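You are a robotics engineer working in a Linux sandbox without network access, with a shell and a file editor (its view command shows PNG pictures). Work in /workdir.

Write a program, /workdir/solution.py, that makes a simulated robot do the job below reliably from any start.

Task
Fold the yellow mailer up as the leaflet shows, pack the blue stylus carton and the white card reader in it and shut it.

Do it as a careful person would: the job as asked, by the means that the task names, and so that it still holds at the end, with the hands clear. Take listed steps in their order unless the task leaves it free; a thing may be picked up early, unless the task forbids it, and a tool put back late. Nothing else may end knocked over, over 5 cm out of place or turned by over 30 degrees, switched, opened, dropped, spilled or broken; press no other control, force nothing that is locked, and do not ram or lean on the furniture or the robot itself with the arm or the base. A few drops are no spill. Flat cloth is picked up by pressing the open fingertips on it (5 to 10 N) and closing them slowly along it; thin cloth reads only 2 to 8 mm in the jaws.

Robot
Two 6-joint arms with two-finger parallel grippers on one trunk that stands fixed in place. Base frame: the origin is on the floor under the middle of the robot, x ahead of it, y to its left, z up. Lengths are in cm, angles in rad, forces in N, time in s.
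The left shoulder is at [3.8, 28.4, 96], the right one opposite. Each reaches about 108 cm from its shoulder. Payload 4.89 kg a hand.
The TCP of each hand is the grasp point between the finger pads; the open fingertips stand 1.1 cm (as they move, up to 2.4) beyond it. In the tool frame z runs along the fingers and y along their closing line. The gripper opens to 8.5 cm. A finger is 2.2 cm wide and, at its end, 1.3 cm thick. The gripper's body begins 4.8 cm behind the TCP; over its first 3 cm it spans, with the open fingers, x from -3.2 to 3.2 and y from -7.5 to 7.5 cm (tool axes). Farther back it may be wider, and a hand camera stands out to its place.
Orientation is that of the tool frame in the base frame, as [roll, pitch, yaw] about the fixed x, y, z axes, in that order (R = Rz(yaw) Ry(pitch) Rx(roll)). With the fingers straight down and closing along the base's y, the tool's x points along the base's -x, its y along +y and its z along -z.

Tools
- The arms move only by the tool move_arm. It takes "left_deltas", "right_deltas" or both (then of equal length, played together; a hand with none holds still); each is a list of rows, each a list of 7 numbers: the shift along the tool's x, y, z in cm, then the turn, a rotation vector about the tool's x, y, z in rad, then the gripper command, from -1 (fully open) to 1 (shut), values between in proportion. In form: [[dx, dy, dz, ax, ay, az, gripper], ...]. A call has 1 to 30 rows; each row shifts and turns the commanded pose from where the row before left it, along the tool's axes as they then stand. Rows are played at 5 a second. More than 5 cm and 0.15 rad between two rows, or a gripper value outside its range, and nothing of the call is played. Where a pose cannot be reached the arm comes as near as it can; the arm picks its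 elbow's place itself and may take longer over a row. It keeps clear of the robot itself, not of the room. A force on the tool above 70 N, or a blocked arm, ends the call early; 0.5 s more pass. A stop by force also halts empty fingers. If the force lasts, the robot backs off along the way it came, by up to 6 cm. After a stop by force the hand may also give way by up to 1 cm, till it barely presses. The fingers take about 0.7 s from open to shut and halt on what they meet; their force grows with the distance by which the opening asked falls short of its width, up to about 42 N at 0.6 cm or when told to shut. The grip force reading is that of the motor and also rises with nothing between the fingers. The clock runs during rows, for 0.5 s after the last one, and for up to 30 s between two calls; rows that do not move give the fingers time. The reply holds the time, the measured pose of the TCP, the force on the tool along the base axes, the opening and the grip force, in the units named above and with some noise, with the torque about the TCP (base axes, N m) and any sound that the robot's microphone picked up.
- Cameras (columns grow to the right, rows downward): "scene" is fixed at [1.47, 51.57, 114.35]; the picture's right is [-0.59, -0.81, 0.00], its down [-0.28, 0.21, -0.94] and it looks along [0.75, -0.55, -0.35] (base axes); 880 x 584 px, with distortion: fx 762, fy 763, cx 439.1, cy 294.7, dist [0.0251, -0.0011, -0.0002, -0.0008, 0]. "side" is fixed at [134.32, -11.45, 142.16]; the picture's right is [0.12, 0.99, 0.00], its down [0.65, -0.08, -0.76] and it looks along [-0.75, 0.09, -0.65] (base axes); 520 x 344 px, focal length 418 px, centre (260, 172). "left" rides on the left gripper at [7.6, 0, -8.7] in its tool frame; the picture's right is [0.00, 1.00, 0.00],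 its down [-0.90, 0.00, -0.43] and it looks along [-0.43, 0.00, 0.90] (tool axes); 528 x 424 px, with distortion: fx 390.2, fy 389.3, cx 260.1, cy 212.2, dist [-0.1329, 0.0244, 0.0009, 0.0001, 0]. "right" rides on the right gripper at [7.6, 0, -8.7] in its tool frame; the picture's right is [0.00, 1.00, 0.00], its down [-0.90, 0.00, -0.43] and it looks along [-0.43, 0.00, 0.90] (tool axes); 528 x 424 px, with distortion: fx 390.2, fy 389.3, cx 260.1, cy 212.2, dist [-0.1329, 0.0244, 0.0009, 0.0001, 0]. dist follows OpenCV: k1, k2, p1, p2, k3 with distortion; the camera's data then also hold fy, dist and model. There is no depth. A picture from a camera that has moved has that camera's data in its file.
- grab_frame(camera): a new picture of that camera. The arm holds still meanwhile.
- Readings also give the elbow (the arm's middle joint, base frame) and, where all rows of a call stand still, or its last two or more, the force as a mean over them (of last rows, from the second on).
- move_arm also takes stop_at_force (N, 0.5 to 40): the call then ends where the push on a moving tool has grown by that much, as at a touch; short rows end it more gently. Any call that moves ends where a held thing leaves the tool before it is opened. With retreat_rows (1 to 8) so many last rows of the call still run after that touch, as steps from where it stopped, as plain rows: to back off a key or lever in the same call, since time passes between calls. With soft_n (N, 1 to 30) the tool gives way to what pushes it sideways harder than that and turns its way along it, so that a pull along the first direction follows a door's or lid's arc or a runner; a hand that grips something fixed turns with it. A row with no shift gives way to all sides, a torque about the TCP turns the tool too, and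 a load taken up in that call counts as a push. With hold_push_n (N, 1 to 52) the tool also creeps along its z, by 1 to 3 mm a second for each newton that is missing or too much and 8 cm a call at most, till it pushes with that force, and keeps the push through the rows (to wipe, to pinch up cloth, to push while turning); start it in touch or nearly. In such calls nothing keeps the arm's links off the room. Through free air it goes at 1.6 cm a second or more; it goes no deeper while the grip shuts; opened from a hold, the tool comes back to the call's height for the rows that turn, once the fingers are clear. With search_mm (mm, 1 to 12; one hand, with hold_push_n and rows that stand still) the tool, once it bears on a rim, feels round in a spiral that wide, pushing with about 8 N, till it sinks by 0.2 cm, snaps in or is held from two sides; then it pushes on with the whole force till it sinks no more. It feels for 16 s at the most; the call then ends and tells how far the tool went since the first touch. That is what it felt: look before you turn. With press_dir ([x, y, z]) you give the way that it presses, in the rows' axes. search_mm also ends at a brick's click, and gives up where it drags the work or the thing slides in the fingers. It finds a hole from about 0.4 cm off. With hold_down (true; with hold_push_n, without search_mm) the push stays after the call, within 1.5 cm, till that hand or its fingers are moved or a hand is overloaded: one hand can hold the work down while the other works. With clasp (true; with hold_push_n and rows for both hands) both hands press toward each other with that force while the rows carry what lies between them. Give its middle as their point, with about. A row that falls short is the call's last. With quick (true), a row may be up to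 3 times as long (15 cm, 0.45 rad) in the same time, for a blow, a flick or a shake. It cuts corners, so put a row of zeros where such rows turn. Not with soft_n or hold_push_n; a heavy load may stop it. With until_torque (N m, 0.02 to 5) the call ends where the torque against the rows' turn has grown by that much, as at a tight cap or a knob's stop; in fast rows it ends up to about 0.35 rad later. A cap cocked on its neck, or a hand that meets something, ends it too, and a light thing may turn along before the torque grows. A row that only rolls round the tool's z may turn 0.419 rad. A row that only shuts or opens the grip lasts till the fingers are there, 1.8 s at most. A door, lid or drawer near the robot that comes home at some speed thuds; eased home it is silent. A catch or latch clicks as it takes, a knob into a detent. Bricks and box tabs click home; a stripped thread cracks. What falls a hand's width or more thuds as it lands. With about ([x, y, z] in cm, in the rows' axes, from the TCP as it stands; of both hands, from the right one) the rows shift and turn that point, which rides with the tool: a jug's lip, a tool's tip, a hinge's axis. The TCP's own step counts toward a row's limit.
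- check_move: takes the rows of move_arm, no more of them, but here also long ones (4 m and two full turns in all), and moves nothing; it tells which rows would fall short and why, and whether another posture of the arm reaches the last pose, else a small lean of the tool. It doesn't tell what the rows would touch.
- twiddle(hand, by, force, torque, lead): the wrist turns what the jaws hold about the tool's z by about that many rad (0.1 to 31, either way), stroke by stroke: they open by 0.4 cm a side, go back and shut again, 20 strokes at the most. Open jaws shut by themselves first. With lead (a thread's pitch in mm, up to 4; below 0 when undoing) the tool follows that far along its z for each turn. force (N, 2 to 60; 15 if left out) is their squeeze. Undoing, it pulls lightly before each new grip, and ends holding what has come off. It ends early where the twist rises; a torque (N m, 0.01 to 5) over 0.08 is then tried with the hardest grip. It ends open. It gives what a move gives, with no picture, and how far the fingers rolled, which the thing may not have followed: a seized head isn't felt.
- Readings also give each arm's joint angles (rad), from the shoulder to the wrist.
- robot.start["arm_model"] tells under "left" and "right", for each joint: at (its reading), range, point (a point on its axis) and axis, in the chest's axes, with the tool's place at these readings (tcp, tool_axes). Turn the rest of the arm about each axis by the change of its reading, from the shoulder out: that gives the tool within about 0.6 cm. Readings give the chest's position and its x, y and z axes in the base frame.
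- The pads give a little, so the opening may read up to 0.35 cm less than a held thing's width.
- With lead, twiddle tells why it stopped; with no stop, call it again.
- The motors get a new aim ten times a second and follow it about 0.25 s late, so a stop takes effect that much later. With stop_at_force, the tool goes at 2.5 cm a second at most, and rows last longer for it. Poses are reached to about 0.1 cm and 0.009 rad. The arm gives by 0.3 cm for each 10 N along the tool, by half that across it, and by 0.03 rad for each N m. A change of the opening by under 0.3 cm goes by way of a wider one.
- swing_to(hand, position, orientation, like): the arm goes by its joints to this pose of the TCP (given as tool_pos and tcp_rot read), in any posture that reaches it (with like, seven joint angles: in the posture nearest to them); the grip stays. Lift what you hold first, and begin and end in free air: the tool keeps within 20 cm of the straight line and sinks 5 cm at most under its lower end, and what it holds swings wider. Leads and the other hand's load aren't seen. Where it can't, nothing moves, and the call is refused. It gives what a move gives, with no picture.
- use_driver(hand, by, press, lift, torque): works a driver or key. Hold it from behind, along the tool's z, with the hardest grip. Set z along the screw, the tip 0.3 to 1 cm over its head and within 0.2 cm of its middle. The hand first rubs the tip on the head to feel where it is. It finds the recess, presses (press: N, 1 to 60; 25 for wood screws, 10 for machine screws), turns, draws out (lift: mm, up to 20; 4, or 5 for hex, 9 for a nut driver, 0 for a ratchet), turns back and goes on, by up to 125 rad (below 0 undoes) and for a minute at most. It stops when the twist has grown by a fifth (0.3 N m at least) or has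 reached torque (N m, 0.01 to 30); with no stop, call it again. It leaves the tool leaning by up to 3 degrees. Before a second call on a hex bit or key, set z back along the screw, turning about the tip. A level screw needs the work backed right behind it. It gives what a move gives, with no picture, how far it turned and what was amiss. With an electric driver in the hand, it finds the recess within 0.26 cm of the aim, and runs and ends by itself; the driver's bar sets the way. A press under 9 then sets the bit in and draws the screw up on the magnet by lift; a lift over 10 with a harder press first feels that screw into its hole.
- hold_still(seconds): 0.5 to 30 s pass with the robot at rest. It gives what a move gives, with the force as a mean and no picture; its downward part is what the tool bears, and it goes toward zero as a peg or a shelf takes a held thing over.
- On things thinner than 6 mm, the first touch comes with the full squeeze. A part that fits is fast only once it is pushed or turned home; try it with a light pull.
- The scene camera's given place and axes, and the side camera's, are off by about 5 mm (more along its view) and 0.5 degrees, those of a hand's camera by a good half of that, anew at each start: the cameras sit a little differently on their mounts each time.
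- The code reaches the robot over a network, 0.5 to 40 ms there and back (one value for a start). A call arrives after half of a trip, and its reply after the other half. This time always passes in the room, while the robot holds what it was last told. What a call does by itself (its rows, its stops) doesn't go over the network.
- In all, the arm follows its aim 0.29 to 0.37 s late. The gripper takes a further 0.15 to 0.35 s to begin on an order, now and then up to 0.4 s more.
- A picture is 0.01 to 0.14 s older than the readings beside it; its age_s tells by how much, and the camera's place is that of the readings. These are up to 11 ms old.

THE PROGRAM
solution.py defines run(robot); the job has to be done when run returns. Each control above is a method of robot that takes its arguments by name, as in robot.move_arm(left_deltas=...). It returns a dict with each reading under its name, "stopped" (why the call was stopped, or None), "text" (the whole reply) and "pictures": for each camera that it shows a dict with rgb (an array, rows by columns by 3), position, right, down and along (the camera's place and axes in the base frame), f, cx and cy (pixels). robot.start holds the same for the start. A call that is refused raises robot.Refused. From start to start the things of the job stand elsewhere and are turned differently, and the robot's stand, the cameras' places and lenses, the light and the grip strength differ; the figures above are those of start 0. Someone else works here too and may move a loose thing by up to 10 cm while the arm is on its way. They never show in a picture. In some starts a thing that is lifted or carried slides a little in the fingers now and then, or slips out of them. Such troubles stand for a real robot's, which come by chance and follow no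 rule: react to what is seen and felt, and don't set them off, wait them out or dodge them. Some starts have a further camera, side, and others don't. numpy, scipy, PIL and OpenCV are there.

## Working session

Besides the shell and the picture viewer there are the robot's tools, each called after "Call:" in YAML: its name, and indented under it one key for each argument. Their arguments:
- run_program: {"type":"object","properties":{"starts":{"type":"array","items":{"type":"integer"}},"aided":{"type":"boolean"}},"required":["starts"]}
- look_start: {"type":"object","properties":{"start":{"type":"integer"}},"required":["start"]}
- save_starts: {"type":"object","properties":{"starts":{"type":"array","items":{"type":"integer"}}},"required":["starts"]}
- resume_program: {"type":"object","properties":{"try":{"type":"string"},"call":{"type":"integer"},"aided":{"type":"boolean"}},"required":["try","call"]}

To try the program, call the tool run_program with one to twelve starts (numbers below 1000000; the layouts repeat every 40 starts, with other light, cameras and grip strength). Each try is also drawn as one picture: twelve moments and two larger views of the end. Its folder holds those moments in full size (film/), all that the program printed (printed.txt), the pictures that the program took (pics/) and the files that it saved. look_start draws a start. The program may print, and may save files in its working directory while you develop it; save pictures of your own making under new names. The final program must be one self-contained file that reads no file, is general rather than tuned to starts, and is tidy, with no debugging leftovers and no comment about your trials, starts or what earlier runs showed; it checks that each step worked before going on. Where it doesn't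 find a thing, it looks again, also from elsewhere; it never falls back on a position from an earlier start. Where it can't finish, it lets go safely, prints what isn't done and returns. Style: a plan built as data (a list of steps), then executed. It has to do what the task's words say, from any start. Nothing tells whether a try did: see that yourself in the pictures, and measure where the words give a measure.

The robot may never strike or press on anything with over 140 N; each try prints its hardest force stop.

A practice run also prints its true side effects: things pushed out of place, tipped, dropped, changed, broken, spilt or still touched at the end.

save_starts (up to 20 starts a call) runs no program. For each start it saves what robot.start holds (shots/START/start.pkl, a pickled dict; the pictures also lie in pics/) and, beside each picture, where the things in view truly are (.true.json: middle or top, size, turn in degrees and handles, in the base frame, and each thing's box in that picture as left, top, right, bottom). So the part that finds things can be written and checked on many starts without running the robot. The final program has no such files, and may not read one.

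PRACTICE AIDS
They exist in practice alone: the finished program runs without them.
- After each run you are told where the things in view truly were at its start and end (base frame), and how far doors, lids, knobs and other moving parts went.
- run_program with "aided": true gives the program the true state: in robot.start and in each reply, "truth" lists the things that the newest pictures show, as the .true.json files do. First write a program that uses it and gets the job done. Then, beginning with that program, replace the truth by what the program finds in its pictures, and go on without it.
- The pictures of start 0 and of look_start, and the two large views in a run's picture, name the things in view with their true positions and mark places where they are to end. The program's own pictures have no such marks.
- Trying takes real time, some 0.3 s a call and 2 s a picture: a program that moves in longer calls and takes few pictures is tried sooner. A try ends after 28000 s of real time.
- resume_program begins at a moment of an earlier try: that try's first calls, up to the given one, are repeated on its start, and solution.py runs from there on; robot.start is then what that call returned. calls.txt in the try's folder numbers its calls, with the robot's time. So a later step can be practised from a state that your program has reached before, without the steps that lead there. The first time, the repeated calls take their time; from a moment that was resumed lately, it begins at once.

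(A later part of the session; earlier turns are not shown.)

Call:
run_program:
  starts: [78,79,80,81,82]
  aided: false

```text
start 78: the program ran to its end; ended at 917 s after 375 calls; force stops 0; side effects: none; picture: runs/074_start78/film.png
truly, at the start (base frame, cm): yellow mailer middle [67.5, 3.9, 74.1], turned -40.0 degrees; blue stylus carton middle [94.4, -10.2, 74.8], turned 48.0 degrees; yellow mailer inside top [67.7, 4.2, 74.3], turned -40.0 degrees; white card reader middle [92.1, 6.1, 74.8], turned -142.0 degrees; yellow mailer left lid wing middle [70.4, 22.4, 74.1], turned to 0.0 degrees (shut 90.0, open 0.0); yellow mailer left back ear middle [64.4, 16.9, 74.1], turned to 0.0 degrees (shut 90.0, open 0.0); leaflet middle [94.6, 35.2, 87.3], turned -46.0 degrees; yellow mailer tuck flap middle [82.7, 21.8, 74.1], turned to -0.0 degrees (shut 90.0, open 0.0); yellow mailer left inner wall middle [53.7, 15.7, 74.1], turned to -0.0 degrees (shut 90.0, open 0.0); yellow mailer lid middle [77.8, 16.1, 74.1], turned to -0.0 degrees (shut 90.0, open 0.0); yellow mailer left wall top middle [56.1, 13.7, 74.1], turned to -0.0 degrees (shut 90.0, open 0.0); yellow mailer left outer wall middle [58.5, 11.6, 74.1], turned to -0.0 degrees (shut 90.0, open 0.0); magnifying glass middle [66.5, -56.6, 82.9], turned -131.0 degrees; yellow mailer right front ear middle [70.5, -9.1, 74.1], turned to -0.0 degrees (shut 90.0, open 0.0); yellow mailer back wall middle [72.7, 10.1, 74.1], turned to -0.0 degrees (shut 90.0, open 0.0); yellow mailer front wall middle [62.3, -2.2, 74.1], turned to 0.0 degrees (shut 90.0, open 0.0)
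truly, at the end (base frame, cm): yellow mailer middle [60.1, 14.8, 74.1], turned -88.0 degrees; blue stylus carton middle [58.5, 14.7, 75.1], turned 95.0 degrees; yellow mailer inside top [60.5, 14.8, 74.3], turned -88.0 degrees; white card reader middle [62.7, 15.1, 75.1], turned -87.0 degrees; yellow mailer right wall top middle [60.4, 6.3, 80.0], turned to 88.1 degrees (shut 90.0, open 0.0); yellow mailer left wall top middle [59.7, 23.3, 79.9], turned to 91.8 degrees (shut 90.0, open 0.0); yellow mailer right front ear middle [57.3, 6.2, 77.1], turned to 89.4 degrees (shut 90.0, open 0.0); yellow mailer left front ear middle [56.5, 23.2, 77.1], turned to 89.4 degrees (shut 90.0, open 0.0); yellow mailer right lid wing middle [60.5, 7.1, 77.6], turned to 88.9 degrees (shut 90.0, open 0.0); yellow mailer right outer wall middle [60.5, 6.0, 77.1], turned to 89.5 degrees (shut 90.0, open 0.0); yellow mailer left lid wing middle [59.8, 22.6, 77.6], turned to 88.9 degrees (shut 90.0, open 0.0); yellow mailer right inner wall middle [60.4, 6.7, 77.2], turned to 91.2 degrees (shut 90.0, open 0.0); yellow mailer left outer wall middle [59.7, 23.7, 77.1], turned to 89.5 degrees (shut 90.0, open 0.0); yellow mailer left inner wall middle [59.7, 23.0, 77.1], turned to 87.5 degrees (shut 90.0, open 0.0); yellow mailer lid middle [60.1, 14.8, 79.7], turned to 91.3 degrees (shut 90.0, open 0.0); yellow mailer right back ear middle [63.3, 6.4, 76.9], turned to 89.4 degrees (shut 90.0, open 0.0)
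truly, parts that move: yellow mailer left lid wing turns from 90 (shut) to 0 (open) degrees: 0 at the start, 0 to 146.6 on the way, 88.9 at the end; yellow mailer left back ear turns from 90 (shut) to 0 (open) degrees: 0 at the start, -22.3 to 156.5 on the way, 89.5 at the end; yellow mailer tuck flap turns from 90 (shut) to 0 (open) degrees: -0 at the start, -2.7 to 118.1 on the way, 88.2 at the end; yellow mailer left inner wall turns from 90 (shut) to 0 (open) degrees: -0 at the start, -0 to 130.4 on the way, 87.5 at the end; yellow mailer lid turns from 90 (shut) to 0 (open) degrees: -0 at the start, -3 to 91.4 on the way, 91.3 at the end; yellow mailer left wall top turns from 90 (shut) to 0 (open) degrees: -0 at the start, -0.1 to 93.1 on the way, 91.8 at the end; yellow mailer left outer wall turns from 90 (shut) to 0 (open) degrees: -0 at the start, -0 to 90.5 on the way, 89.5 at the end; yellow mailer right front ear turns from 90 (shut) to 0 (open) degrees: -0 at the start, -65.8 to 153.9 on the way, 89.4 at the end
The mailer is folded, packed and shut.

start 79: the program ran to its end; ended at 983 s after 387 calls; force stops 0; side effects: none; picture: runs/074_start79/film.png
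truly, at the start (base frame, cm): yellow mailer middle [65.2, 9.7, 74.1], turned -110.0 degrees; blue stylus carton middle [91.6, -17.9, 74.8], turned 103.0 degrees; yellow mailer inside top [65.6, 9.6, 74.3], turned -110.0 degrees; white card reader middle [77.1, -19.4, 74.8], turned 32.0 degrees; yellow mailer left front ear middle [61.4, 22.5, 74.1], turned to -0.0 degrees (shut 90.0, open 0.0); yellow mailer front wall middle [57.7, 12.4, 74.1], turned to 0.0 degrees (shut 90.0, open 0.0); yellow mailer left outer wall middle [69.2, 20.8, 74.1], turned to -0.0 degrees (shut 90.0, open 0.0); yellow mailer left wall top middle [70.3, 23.8, 74.1], turned to -0.0 degrees (shut 90.0, open 0.0); yellow mailer left inner wall middle [71.4, 26.8, 74.1], turned to -0.0 degrees (shut 90.0, open 0.0); magnifying glass middle [66.5, -63.7, 82.9], turned -131.0 degrees; yellow mailer left back ear middle [76.3, 17.1, 74.1], turned to 0.0 degrees (shut 90.0, open 0.0); yellow mailer right front ear middle [54.1, 2.3, 74.1], turned to -0.0 degrees (shut 90.0, open 0.0); yellow mailer back wall middle [72.8, 7.0, 74.1], turned to -0.0 degrees (shut 90.0, open 0.0); yellow mailer right outer wall middle [61.2, -1.3, 74.1], turned to -0.0 degrees (shut 90.0, open 0.0); lid middle [54.4, -94.1, 90.8], turned -140.0 degrees; yellow mailer right wall top middle [60.1, -4.4, 74.1], turned to -0.0 degrees (shut 90.0, open 0.0)
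truly, at the end (base frame, cm): yellow mailer middle [60.6, 8.0, 74.1], turned -91.0 degrees; blue stylus carton middle [59.0, 8.0, 75.1], turned -91.0 degrees; yellow mailer inside top [61.0, 8.0, 74.3], turned -91.0 degrees; white card reader middle [63.4, 8.1, 75.1], turned 89.0 degrees; yellow mailer right wall top middle [60.5, -0.5, 80.0], turned to 89.2 degrees (shut 90.0, open 0.0); yellow mailer left wall top middle [60.8, 16.5, 79.9], turned to 91.8 degrees (shut 90.0, open 0.0); yellow mailer right front ear middle [57.3, -0.5, 77.1], turned to 89.4 degrees (shut 90.0, open 0.0); yellow mailer left front ear middle [57.6, 16.6, 77.1], turned to 89.4 degrees (shut 90.0, open 0.0); yellow mailer right lid wing middle [60.6, 0.3, 77.6], turned to 88.9 degrees (shut 90.0, open 0.0); yellow mailer right outer wall middle [60.5, -0.9, 77.1], turned to 89.5 degrees (shut 90.0, open 0.0); yellow mailer right inner wall middle [60.5, -0.1, 77.1], turned to 90.1 degrees (shut 90.0, open 0.0); yellow mailer left lid wing middle [60.8, 15.7, 77.6], turned to 89.0 degrees (shut 90.0, open 0.0); yellow mailer left outer wall middle [60.8, 16.9, 77.1], turned to 89.5 degrees (shut 90.0, open 0.0); yellow mailer lid middle [60.6, 8.0, 79.7], turned to 91.2 degrees (shut 90.0, open 0.0); yellow mailer left inner wall middle [60.7, 16.1, 77.1], turned to 87.5 degrees (shut 90.0, open 0.0); yellow mailer right back ear middle [63.3, -0.6, 76.9], turned to 89.4 degrees (shut 90.0, open 0.0)
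truly, parts that move: yellow mailer left front ear turns from 90 (shut) to 0 (open) degrees: -0 at the start, -67.5 to 157.3 on the way, 89.4 at the end; yellow mailer front wall turns from 90 (shut) to 0 (open) degrees: 0 at the start, 0 to 157.9 on the way, 84.2 at the end; yellow mailer left outer wall turns from 90 (shut) to 0 (open) degrees: -0 at the start, -0 to 90.5 on the way, 89.5 at the end; yellow mailer left wall top turns from 90 (shut) to 0 (open) degrees: -0 at the start, -0.1 to 93 on the way, 91.8 at the end; yellow mailer left inner wall turns from 90 (shut) to 0 (open) degrees: -0 at the start, -0.1 to 135.6 on the way, 87.5 at the end; yellow mailer left back ear turns from 90 (shut) to 0 (open) degrees: 0 at the start, -22.3 to 154.8 on the way, 89.5 at the end; yellow mailer right front ear turns from 90 (shut) to 0 (open) degrees: -0 at the start, -67.5 to 153.6 on the way, 89.4 at the end; yellow mailer back wall turns from 90 (shut) to 0 (open) degrees: -0 at the start, -0 to 147.4 on the way, 91.3 at the end
fold the left wing: the wing has caught on the finger
The mailer is folded, packed and shut.

start 80: the program ran to its end; ended at 929 s after 382 calls; force stops 0; side effects: none; picture: runs/074_start80/film.png
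truly, at the start (base frame, cm): yellow mailer middle [60.3, 6.3, 74.1], turned -23.0 degrees; blue stylus carton middle [82.6, -9.0, 74.8], turned -139.0 degrees; yellow mailer inside top [60.5, 6.6, 74.3], turned -23.0 degrees; white card reader middle [80.0, -23.3, 74.8], turned 159.0 degrees; yellow mailer left lid wing middle [57.5, 24.8, 74.1], turned to 0.0 degrees (shut 90.0, open 0.0); yellow mailer lid middle [66.5, 20.9, 74.1], turned to -0.0 degrees (shut 90.0, open 0.0); yellow mailer tuck flap middle [69.5, 27.9, 74.1], turned to -0.0 degrees (shut 90.0, open 0.0); yellow mailer left back ear middle [53.5, 17.7, 74.1], turned to 0.0 degrees (shut 90.0, open 0.0); yellow mailer back wall middle [63.5, 13.7, 74.1], turned to -0.0 degrees (shut 90.0, open 0.0); yellow mailer right lid wing middle [75.6, 17.1, 74.1], turned to 0.0 degrees (shut 90.0, open 0.0); paperback middle [86.0, -63.3, 90.9], turned -135.0 degrees; magnifying glass middle [62.9, -60.1, 82.9], turned -131.0 degrees; yellow mailer left outer wall middle [49.5, 10.9, 74.1], turned to -0.0 degrees (shut 90.0, open 0.0); yellow mailer left wall top middle [46.5, 12.1, 74.1], turned to -0.0 degrees (shut 90.0, open 0.0); yellow mailer left inner wall middle [43.6, 13.3, 74.1], turned to -0.0 degrees (shut 90.0, open 0.0); yellow mailer right back ear middle [73.3, 9.3, 74.1], turned to 0.0 degrees (shut 90.0, open 0.0)
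truly, at the end (base frame, cm): yellow mailer middle [56.4, 10.4, 74.1], turned -87.0 degrees; blue stylus carton middle [54.8, 10.2, 75.1], turned -88.0 degrees; yellow mailer inside top [56.8, 10.4, 74.3], turned -87.0 degrees; white card reader middle [59.3, 10.7, 75.1], turned 93.0 degrees; yellow mailer right wall top middle [56.9, 1.9, 80.0], turned to 86.1 degrees (shut 90.0, open 0.0); yellow mailer left wall top middle [55.9, 18.9, 80.0], turned to 82.3 degrees (shut 90.0, open 0.0); yellow mailer right front ear middle [53.7, 1.7, 77.2], turned to 89.4 degrees (shut 90.0, open 0.0); yellow mailer left front ear middle [52.7, 18.7, 77.2], turned to 89.4 degrees (shut 90.0, open 0.0); yellow mailer right lid wing middle [57.0, 2.7, 77.6], turned to 88.9 degrees (shut 90.0, open 0.0); yellow mailer right outer wall middle [56.9, 1.5, 77.1], turned to 89.5 degrees (shut 90.0, open 0.0); yellow mailer right inner wall middle [56.9, 2.2, 77.2], turned to 93.2 degrees (shut 90.0, open 0.0); yellow mailer left lid wing middle [56.1, 18.0, 77.6], turned to 92.1 degrees (shut 90.0, open 0.0); yellow mailer lid middle [56.5, 10.4, 79.7], turned to 91.2 degrees (shut 90.0, open 0.0); yellow mailer left outer wall middle [55.9, 19.2, 77.1], turned to 89.6 degrees (shut 90.0, open 0.0); yellow mailer left inner wall middle [56.0, 18.5, 77.2], turned to 96.9 degrees (shut 90.0, open 0.0); yellow mailer front wall middle [51.0, 10.1, 77.0], turned to 83.3 degrees (shut 90.0, open 0.0)
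truly, parts that move: yellow mailer left lid wing turns from 90 (shut) to 0 (open) degrees: 0 at the start, 0 to 147.5 on the way, 92.1 at the end; yellow mailer lid turns from 90 (shut) to 0 (open) degrees: -0 at the start, -2.9 to 91.4 on the way, 91.2 at the end; yellow mailer tuck flap turns from 90 (shut) to 0 (open) degrees: -0 at the start, -3 to 125.8 on the way, 88.2 at the end; yellow mailer left back ear turns from 90 (shut) to 0 (open) degrees: 0 at the start, -23 to 153.3 on the way, 89.5 at the end; yellow mailer back wall turns from 90 (shut) to 0 (open) degrees: -0 at the start, -0.1 to 147.7 on the way, 91.3 at the end; yellow mailer right lid wing turns from 90 (shut) to 0 (open) degrees: 0 at the start, -0.3 to 138.4 on the way, 88.9 at the end; yellow mailer left outer wall turns from 90 (shut) to 0 (open) degrees: -0 at the start, -0.1 to 90.5 on the way, 89.6 at the end; yellow mailer left wall top turns from 90 (shut) to 0 (open) degrees: -0 at the start, -0.1 to 87.1 on the way, 82.3 at the end
The mailer is folded, packed and shut.

start 81: the program ran to its end; ended at 977 s after 382 calls; force stops 0; side effects: none; picture: runs/074_start81/film.png
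truly, at the start (base frame, cm): yellow mailer middle [70.5, 11.4, 74.1], turned 59.0 degrees; blue stylus carton middle [99.2, -5.4, 74.8], turned -174.0 degrees; yellow mailer inside top [70.2, 11.6, 74.3], turned 59.0 degrees; white card reader middle [79.5, -9.1, 74.8], turned 65.0 degrees; yellow mailer right lid wing middle [61.9, 28.1, 74.1], turned to 0.0 degrees (shut 90.0, open 0.0); yellow mailer right back ear middle [69.3, 24.7, 74.1], turned to 0.0 degrees (shut 90.0, open 0.0); yellow mailer lid middle [56.9, 19.6, 74.1], turned to -0.0 degrees (shut 90.0, open 0.0); yellow mailer tuck flap middle [50.4, 23.5, 74.1], turned to -0.0 degrees (shut 90.0, open 0.0); yellow mailer back wall middle [63.6, 15.6, 74.1], turned to -0.0 degrees (shut 90.0, open 0.0); yellow mailer right outer wall middle [76.6, 21.5, 74.1], turned to -0.0 degrees (shut 90.0, open 0.0); yellow mailer right wall top middle [78.2, 24.3, 74.1], turned to -0.0 degrees (shut 90.0, open 0.0); yellow mailer right inner wall middle [79.9, 27.0, 74.1], turned to -0.0 degrees (shut 90.0, open 0.0); yellow mailer left inner wall middle [61.2, -4.1, 74.1], turned to -0.0 degrees (shut 90.0, open 0.0); yellow mailer left wall top middle [62.8, -1.4, 74.1], turned to -0.0 degrees (shut 90.0, open 0.0); yellow mailer left lid wing middle [51.8, 11.2, 74.1], turned to 0.0 degrees (shut 90.0, open 0.0); yellow mailer left front ear middle [71.8, -1.9, 74.1], turned to -0.0 degrees (shut 90.0, open 0.0)
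truly, at the end (base frame, cm): yellow mailer middle [60.4, 16.2, 74.1], turned -87.0 degrees; blue stylus carton middle [58.8, 16.1, 75.1], turned -88.0 degrees; yellow mailer inside top [60.8, 16.2, 74.3], turned -87.0 degrees; white card reader middle [63.3, 16.6, 75.1], turned 92.0 degrees; yellow mailer right wall top middle [60.8, 7.7, 80.0], turned to 86.3 degrees (shut 90.0, open 0.0); yellow mailer left wall top middle [60.0, 24.7, 80.0], turned to 84.8 degrees (shut 90.0, open 0.0); yellow mailer right front ear middle [57.6, 7.6, 77.1], turned to 89.4 degrees (shut 90.0, open 0.0); yellow mailer left front ear middle [56.9, 24.6, 77.1], turned to 89.4 degrees (shut 90.0, open 0.0); yellow mailer right lid wing middle [60.9, 8.5, 77.6], turned to 90.2 degrees (shut 90.0, open 0.0); yellow mailer right outer wall middle [60.8, 7.4, 77.1], turned to 89.5 degrees (shut 90.0, open 0.0); yellow mailer right inner wall middle [60.8, 8.1, 77.2], turned to 93.0 degrees (shut 90.0, open 0.0); yellow mailer left lid wing middle [60.2, 24.0, 77.6], turned to 88.9 degrees (shut 90.0, open 0.0); yellow mailer left outer wall middle [60.0, 25.1, 77.1], turned to 89.5 degrees (shut 90.0, open 0.0); yellow mailer left inner wall middle [60.1, 24.3, 77.2], turned to 94.5 degrees (shut 90.0, open 0.0); yellow mailer lid middle [60.4, 16.2, 79.7], turned to 91.2 degrees (shut 90.0, open 0.0); yellow mailer front wall middle [55.0, 16.0, 77.0], turned to 84.9 degrees (shut 90.0, open 0.0)
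truly, parts that move: yellow mailer right lid wing turns from 90 (shut) to 0 (open) degrees: 0 at the start, 0 to 144.4 on the way, 90.2 at the end; yellow mailer right back ear turns from 90 (shut) to 0 (open) degrees: 0 at the start, -22.3 to 150 on the way, 89.4 at the end; yellow mailer lid turns from 90 (shut) to 0 (open) degrees: -0 at the start, -2.2 to 91.4 on the way, 91.2 at the end; yellow mailer tuck flap turns from 90 (shut) to 0 (open) degrees: -0 at the start, -3 to 117.8 on the way, 88.2 at the end; yellow mailer back wall turns from 90 (shut) to 0 (open) degrees: -0 at the start, -0.1 to 147.4 on the way, 91.3 at the end; yellow mailer right outer wall turns from 90 (shut) to 0 (open) degrees: -0 at the start, -6.3 to 90.5 on the way, 89.5 at the end; yellow mailer right wall top turns from 90 (shut) to 0 (open) degrees: -0 at the start, -0.1 to 90.5 on the way, 86.3 at the end; yellow mailer right inner wall turns from 90 (shut) to 0 (open) degrees: -0 at the start, -0 to 136.6 on the way, 93 at the end
The mailer is folded, packed and shut.

start 82: the program ran to its end; ended at 948 s after 386 calls; force stops 0; side effects: none; picture: runs/074_start82/film.png
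truly, at the start (base frame, cm): yellow mailer middle [66.8, 2.6, 74.1], turned -30.0 degrees; blue stylus carton middle [86.1, -22.6, 74.8], turned -111.0 degrees; yellow mailer inside top [67.0, 3.0, 74.3], turned -30.0 degrees; white card reader middle [95.3, -12.1, 74.8], turned 172.0 degrees; yellow mailer right front ear middle [72.2, -9.5, 74.1], turned to -0.0 degrees (shut 90.0, open 0.0); yellow mailer front wall middle [62.8, -4.3, 74.1], turned to 0.0 degrees (shut 90.0, open 0.0); yellow mailer left back ear middle [61.3, 14.8, 74.1], turned to 0.0 degrees (shut 90.0, open 0.0); yellow mailer left lid wing middle [66.1, 21.4, 74.1], turned to 0.0 degrees (shut 90.0, open 0.0); yellow mailer left inner wall middle [51.0, 11.6, 74.1], turned to -0.0 degrees (shut 90.0, open 0.0); yellow mailer left wall top middle [53.7, 10.0, 74.1], turned to -0.0 degrees (shut 90.0, open 0.0); yellow mailer left outer wall middle [56.5, 8.4, 74.1], turned to -0.0 degrees (shut 90.0, open 0.0); yellow mailer right outer wall middle [77.0, -3.2, 74.1], turned to -0.0 degrees (shut 90.0, open 0.0); yellow mailer right wall top middle [79.8, -4.7, 74.1], turned to -0.0 degrees (shut 90.0, open 0.0); yellow mailer right inner wall middle [82.5, -6.3, 74.1], turned to -0.0 degrees (shut 90.0, open 0.0); yellow mailer left front ear middle [53.5, 1.0, 74.1], turned to -0.0 degrees (shut 90.0, open 0.0); yellow mailer lid middle [74.6, 16.5, 74.1], turned to -0.0 degrees (shut 90.0, open 0.0)
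truly, at the end (base frame, cm): yellow mailer middle [56.6, 10.9, 74.1], turned -88.0 degrees; blue stylus carton middle [55.1, 10.8, 75.1], turned -87.0 degrees; yellow mailer inside top [57.0, 10.9, 74.3], turned -88.0 degrees; white card reader middle [58.9, 11.2, 75.1], turned 92.0 degrees; yellow mailer right wall top middle [56.9, 2.3, 80.0], turned to 88.2 degrees (shut 90.0, open 0.0); yellow mailer left wall top middle [56.3, 19.4, 79.9], turned to 93.6 degrees (shut 90.0, open 0.0); yellow mailer right front ear middle [53.8, 2.2, 77.1], turned to 89.4 degrees (shut 90.0, open 0.0); yellow mailer left front ear middle [53.2, 19.3, 77.1], turned to 89.4 degrees (shut 90.0, open 0.0); yellow mailer right lid wing middle [57.0, 3.1, 77.6], turned to 88.9 degrees (shut 90.0, open 0.0); yellow mailer right outer wall middle [56.9, 2.0, 77.1], turned to 89.5 degrees (shut 90.0, open 0.0); yellow mailer right inner wall middle [56.9, 2.7, 77.2], turned to 91.1 degrees (shut 90.0, open 0.0); yellow mailer left lid wing middle [56.5, 18.6, 77.6], turned to 88.9 degrees (shut 90.0, open 0.0); yellow mailer left outer wall middle [56.3, 19.7, 77.1], turned to 89.5 degrees (shut 90.0, open 0.0); yellow mailer left inner wall middle [56.4, 19.0, 77.1], turned to 85.7 degrees (shut 90.0, open 0.0); yellow mailer lid middle [56.7, 10.9, 79.7], turned to 91.2 degrees (shut 90.0, open 0.0); yellow mailer right back ear middle [59.8, 2.5, 76.9], turned to 89.4 degrees (shut 90.0, open 0.0)
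truly, parts that move: yellow mailer right front ear turns from 90 (shut) to 0 (open) degrees: -0 at the start, -66.1 to 157.1 on the way, 89.4 at the end; yellow mailer front wall turns from 90 (shut) to 0 (open) degrees: 0 at the start, 0 to 157.5 on the way, 84.7 at the end; yellow mailer left back ear turns from 90 (shut) to 0 (open) degrees: 0 at the start, -27.8 to 155.9 on the way, 89.5 at the end; yellow mailer left lid wing turns from 90 (shut) to 0 (open) degrees: 0 at the start, 0 to 132.6 on the way, 88.9 at the end; yellow mailer left inner wall turns from 90 (shut) to 0 (open) degrees: -0 at the start, -0.1 to 135.4 on the way, 85.7 at the end; yellow mailer left wall top turns from 90 (shut) to 0 (open) degrees: -0 at the start, -0.2 to 94.8 on the way, 93.6 at the end; yellow mailer left outer wall turns from 90 (shut) to 0 (open) degrees: -0 at the start, -0 to 90.5 on the way, 89.5 at the end; yellow mailer right outer wall turns from 90 (shut) to 0 (open) degrees: -0 at the start, -9.3 to 90.5 on the way, 89.5 at the end
fold the left wing: the wing has caught on the finger
The mailer is folded, packed and shut.
```

```bash
cd /workdir && for s in 78 79 80 81 82; do echo == $s; cat runs/074_start$s/printed.txt | head -20; ls runs/074_start$s; done; grep -n "click" solution.py; head -c 1500 runs/074_start80/calls.txt
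```

```text
== 78
The mailer is folded, packed and shut.
calls.txt
film
film.png
pics
printed.txt
solution.py
== 79
fold the left wing: the wing has caught on the finger
The mailer is folded, packed and shut.
calls.txt
film
film.png
pics
printed.txt
solution.py
== 80
The mailer is folded, packed and shut.
calls.txt
film
film.png
pics
printed.txt
solution.py
== 81
The mailer is folded, packed and shut.
calls.txt
film
film.png
pics
printed.txt
solution.py
== 82
fold the left wing: the wing has caught on the finger
The mailer is folded, packed and shut.
calls.txt
film
film.png
pics
printed.txt
solution.py
288:        self.clicks = 0  # how many the microphone has picked up
344:            self.clicks += bool(re.search("heard.*click", self.reading["text"]))
1487:        clicks = self.rig.clicks
1492:            if self.rig.clicks > clicks and force > 40:
1 2.8 s move_arm
2 2.8 s grab_frame
3 2.9 s grab_frame
4 7.1 s move_arm
5 7.2 s grab_frame
6 15.9 s move_arm
7 17.2 s move_arm
8 17.2 s grab_frame
9 17.3 s grab_frame
10 24.8 s move_arm
11 26.8 s move_arm
12 32.9 s move_arm
13 34.5 s move_arm
14 38.3 s move_arm
15 38.3 s grab_frame
16 38.4 s grab_frame
17 44.1 s move_arm
18 46.2 s move_arm
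19 49.8 s move_arm
20 51.4 s move_arm
21 54.5 s move_arm
22 54.5 s grab_frame
23 54.6 s grab_frame
24 57.4 s grab_frame
25 57.4 s grab_frame
26 60.4 s grab_frame
27 62.6 s move_arm
28 62.6 s grab_frame
29 66.1 s move_arm
30 66.1 s grab_frame
31 69.6 s move_arm
32 69.6 s grab_frame
33 73.3 s move_arm
34 76.0 s move_arm
35 79.3 s move_arm
36 79.3 s grab_frame
37 81.8 s move_arm
38 81.8 s grab_frame
39 85.3 s move_arm
40 85.3 s grab_frame
41 88.8 s move_arm
42 88.8 s grab_frame
43 92.5 s move_arm
44 95.2 s move_arm
45 98.3 s move_arm
46 100.4 s move_arm
47 100.5 s grab_frame
48 100.5 s grab_frame
49 106.4 s move_arm
50 107.6 s move_arm
51 108.8 s move_arm
52 110.2 s move_arm
53 110.2 s grab_frame
54 114.0 s move_arm
55 115.8 s move_arm
56 118.1 s move_arm
57 124.7 s move_arm
58 127.3 s move_arm
59 127.4 s grab_frame
60 130.8 s move_arm
61 132.4 s move_arm
62 135.3 s move_arm
63 138.5 s move_arm
64 141.2 s move_arm
65 144.2 s move_arm
66 146.9 s move_arm
67 149.5 s move_arm
68 152.5 s move_arm
69 154.4 s move_arm
70 157.0 s move_arm
71 158.6 s move_arm
72 162.0 s move_arm
73 162.1 s grab_frame
74 162.1 s grab_frame
75 173.2 s move_arm
76 176.3 
```

View /workdir/runs/074_start80/film.png

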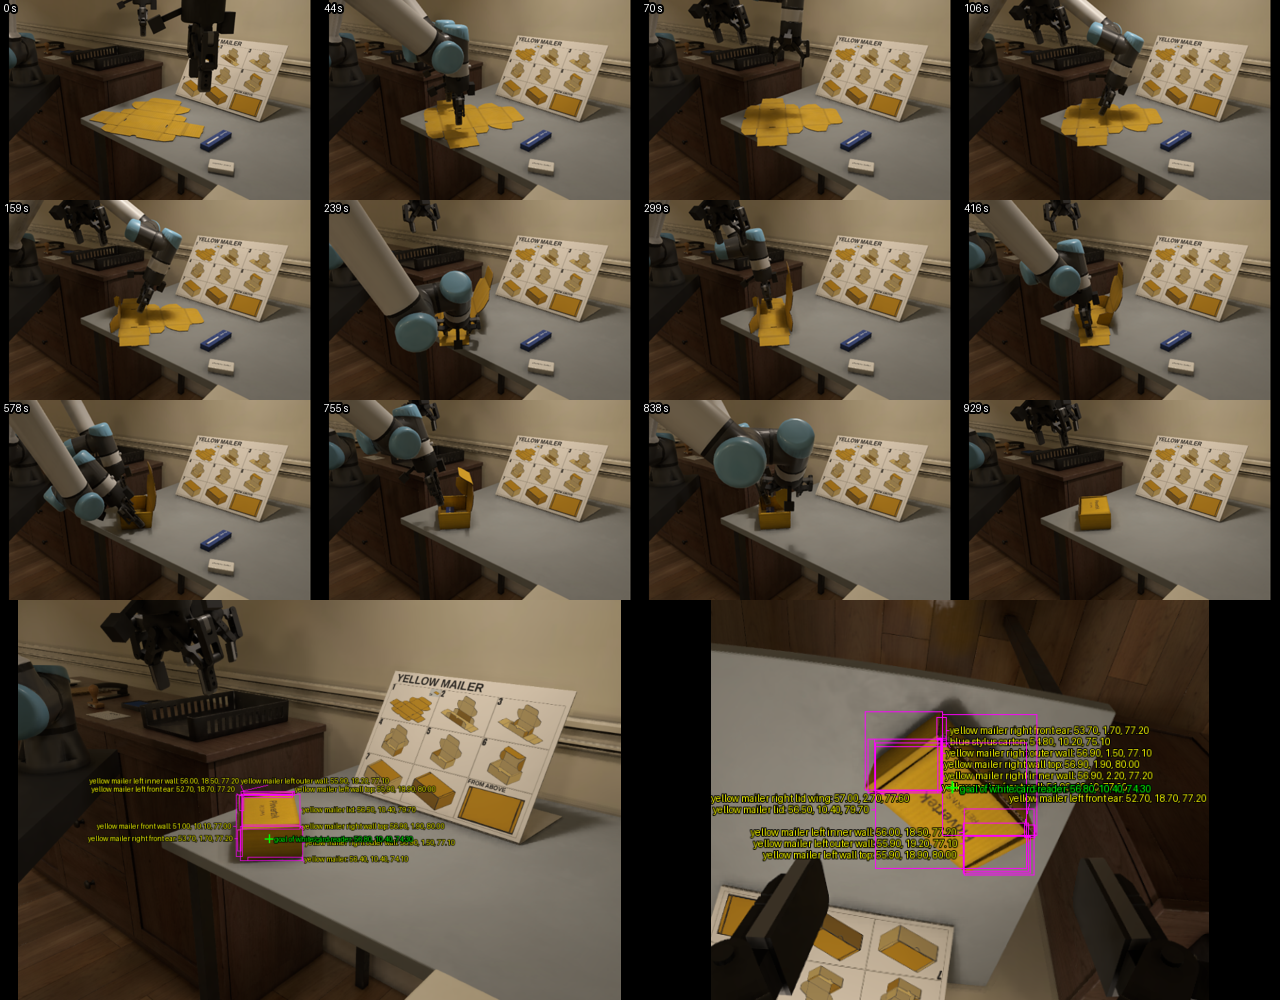

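```bash
cd /workdir && sed -n 1425,1530p solution.py
```

```text
        def front(angle):
            return self.on_face({"front": angle}, "front", 4.3, 3 * side, lean(10, -30, 0, side))

        def back(angle):
            R = lean(10, ramp(angle, (60, 100), (32, 10)), 0, side)
            return self.on_face({"back": angle}, "back", 14.5, 3 * side, R)

        start = min(60, self.fold("back") - 11)
        self.travel(side, shifted(front(55), 10 * Z), front(55))
        self.stroke(side, [front(a) for a in (*span(55, 97, 6), 97, 70)])
        self.travel(side, shifted(front(70), vec(4 * side, 0, 9)),
                    shifted(back(90), vec(20 * side, 0, 3)),
                    shifted(back(start), 16 * side * X), back(start))
        self.stroke(side, [back(a) for a in (*span(start, 100, 3), 100, 74)], BRISK)
        self.travel(side, shifted(back(74), vec(19 * side, 0, 3)))

    def roll(self, side):
        """Raises a side wall over the ears and bends its inner half down into the tray."""
        outer, top, inner = side_wall(side)

        def folds(rise, curl):
            first = ramp(curl, (30, 130, 180), (0, 20, 90))
            return {outer: rise, top: first, inner: curl - first}

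        def curl_at(rise):
            return ramp(rise, (50, 88), (58, 70))

        def lifting(rise):
            R = lean(ramp(rise, (0, 30), (35, 28)), 0, ramp(rise, (30, 68), (90, 0)), side)
            radius, along = ramp(rise, (25, 72), (1.7, 3.3)), ramp(rise, (0, 30, 70), (0, -2.4, 0))
            return above_table(self.on_face(folds(rise, curl_at(rise)), inner, radius, along, R))

        def bending(rise, curl, spare):
            """One finger bends the inner wall while the other backs the outer one."""
            point = self.mailer.refolded(folds(rise, curl)).spot(inner, 3.6)[0]
            R = lean(min(28, 0.6 * (180 - curl)), 0, 0, side)
            R = R @ turn(Y, ramp(rise, (72, 86), (0, -9)))
            across = -side * R[:, 1]
            width = (8.97 + spare - side * point[0]) / abs(across[0]) * ramp(rise, (72, 80), (0, 1))
            return tips_at(point + across * width / 2, R, width)

        if self.fold(outer) < 35:
            self.pry(side, inner, -2.4, lean(0, 0, 90, side), 70)
            before = shifted(lifting(0), vec(5 * side, 3.5, 0))  # keeps the camera near the table
            self.travel(side, shifted(before, 10 * Z), shifted(before, 4 * Z))
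            self.travel(side, before, speed=BRISK)
            self.stroke(side, [lifting(a) for a in span(0, 72, 4)], 0.8)
            curl = 74
            path = [bending(a, curl_at(a), ramp(a, (80, 88), (2, 0.8))) for a in span(74, 88, 2)]
        else:  # the wall has been rolled and has sprung back
            curl, path = np.clip(self.fold(top) + self.fold(inner) - 20, 74, 95), []
            before = shifted(bending(88, curl, 0.8), 6 * side * X)
            self.travel(side, shifted(before, 10 * Z), before)
        path += [bending(ramp(c, (70, 100), (88, 90)), c, ramp(c, (85, 105), (0.8, 0)))
                 for c in (*span(curl, 180, 4), 180, 180)]
        self.stroke(side, path, 0.5)

    def lock(self, side):
        """With the fingers astride the rolled wall, presses its tab home with the palm."""
        def astride(height, width):
            return opened(tips_at((8.5 * side, 2.6, height), lean(0, -40, 0, side), 1.0), width)

        clicks = self.rig.clicks
        self.stroke(side, [opened(self.aim(side), 1.25)] * 2
                    + [astride(2.6, 1.25), astride(1.9, 1.25)] + [astride(1.9, 0.85)] * 4, 1.0)
        for width, force in ((0.85, 20), (0.85, 30), (0.85, 42), (0, 30), (1.4, 40), (0.85, 42)):
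            self.rig.push_down(side, force, width, rows=8)
            if self.rig.clicks > clicks and force > 40:
                break
        self.rig.adopt(side)
        self.stroke(side, [opened(shifted(self.aim(side), height * Z), width) for height, width
                           in ((0.5, 1.5), (1.5, 1.5), (2, 1.5), (2, 3), (2, 3))])
        self.travel(side, shifted(self.aim(side), vec(0, -3, 6)), speed=BRISK)

    def roll_first_side(self, side):
        self.straddle(-side)
        self.set_upright(side)
        self.glance(side, {"front": 86, "back": 85})
        self.roll(side)
        self.lock(side)
        self.rest(side)
        self.let_go(-side)

    def roll_second_side(self, side):
        self.clamp(-side)
        self.roll(side)
        self.lock(side)
        self.rest(side)
        self.unclamp(-side)


# ---------------------------------------------------------------- packing

class Packing(Layout):
    """Lays the carton along the front of the tray and the reader behind it."""

    def inspect(self, item):
        """Looks into the tray for a thing; tells whether it lies there."""
        self.rest(LEFT)
        self.travel(RIGHT, OVER_TRAY)
        view, middle = self.eyes.view(RIGHT), self.mailer.origin + (CARD + item.size[2]) * Z
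        place = spotted([view], item, middle, middle, TRAY_RADIUS - 0.5)
        if item == CARTON and carton_hides_rim(view, self.mailer):
            place = None
        self.stowed.pop(item, None)
        self.jolted = False
```

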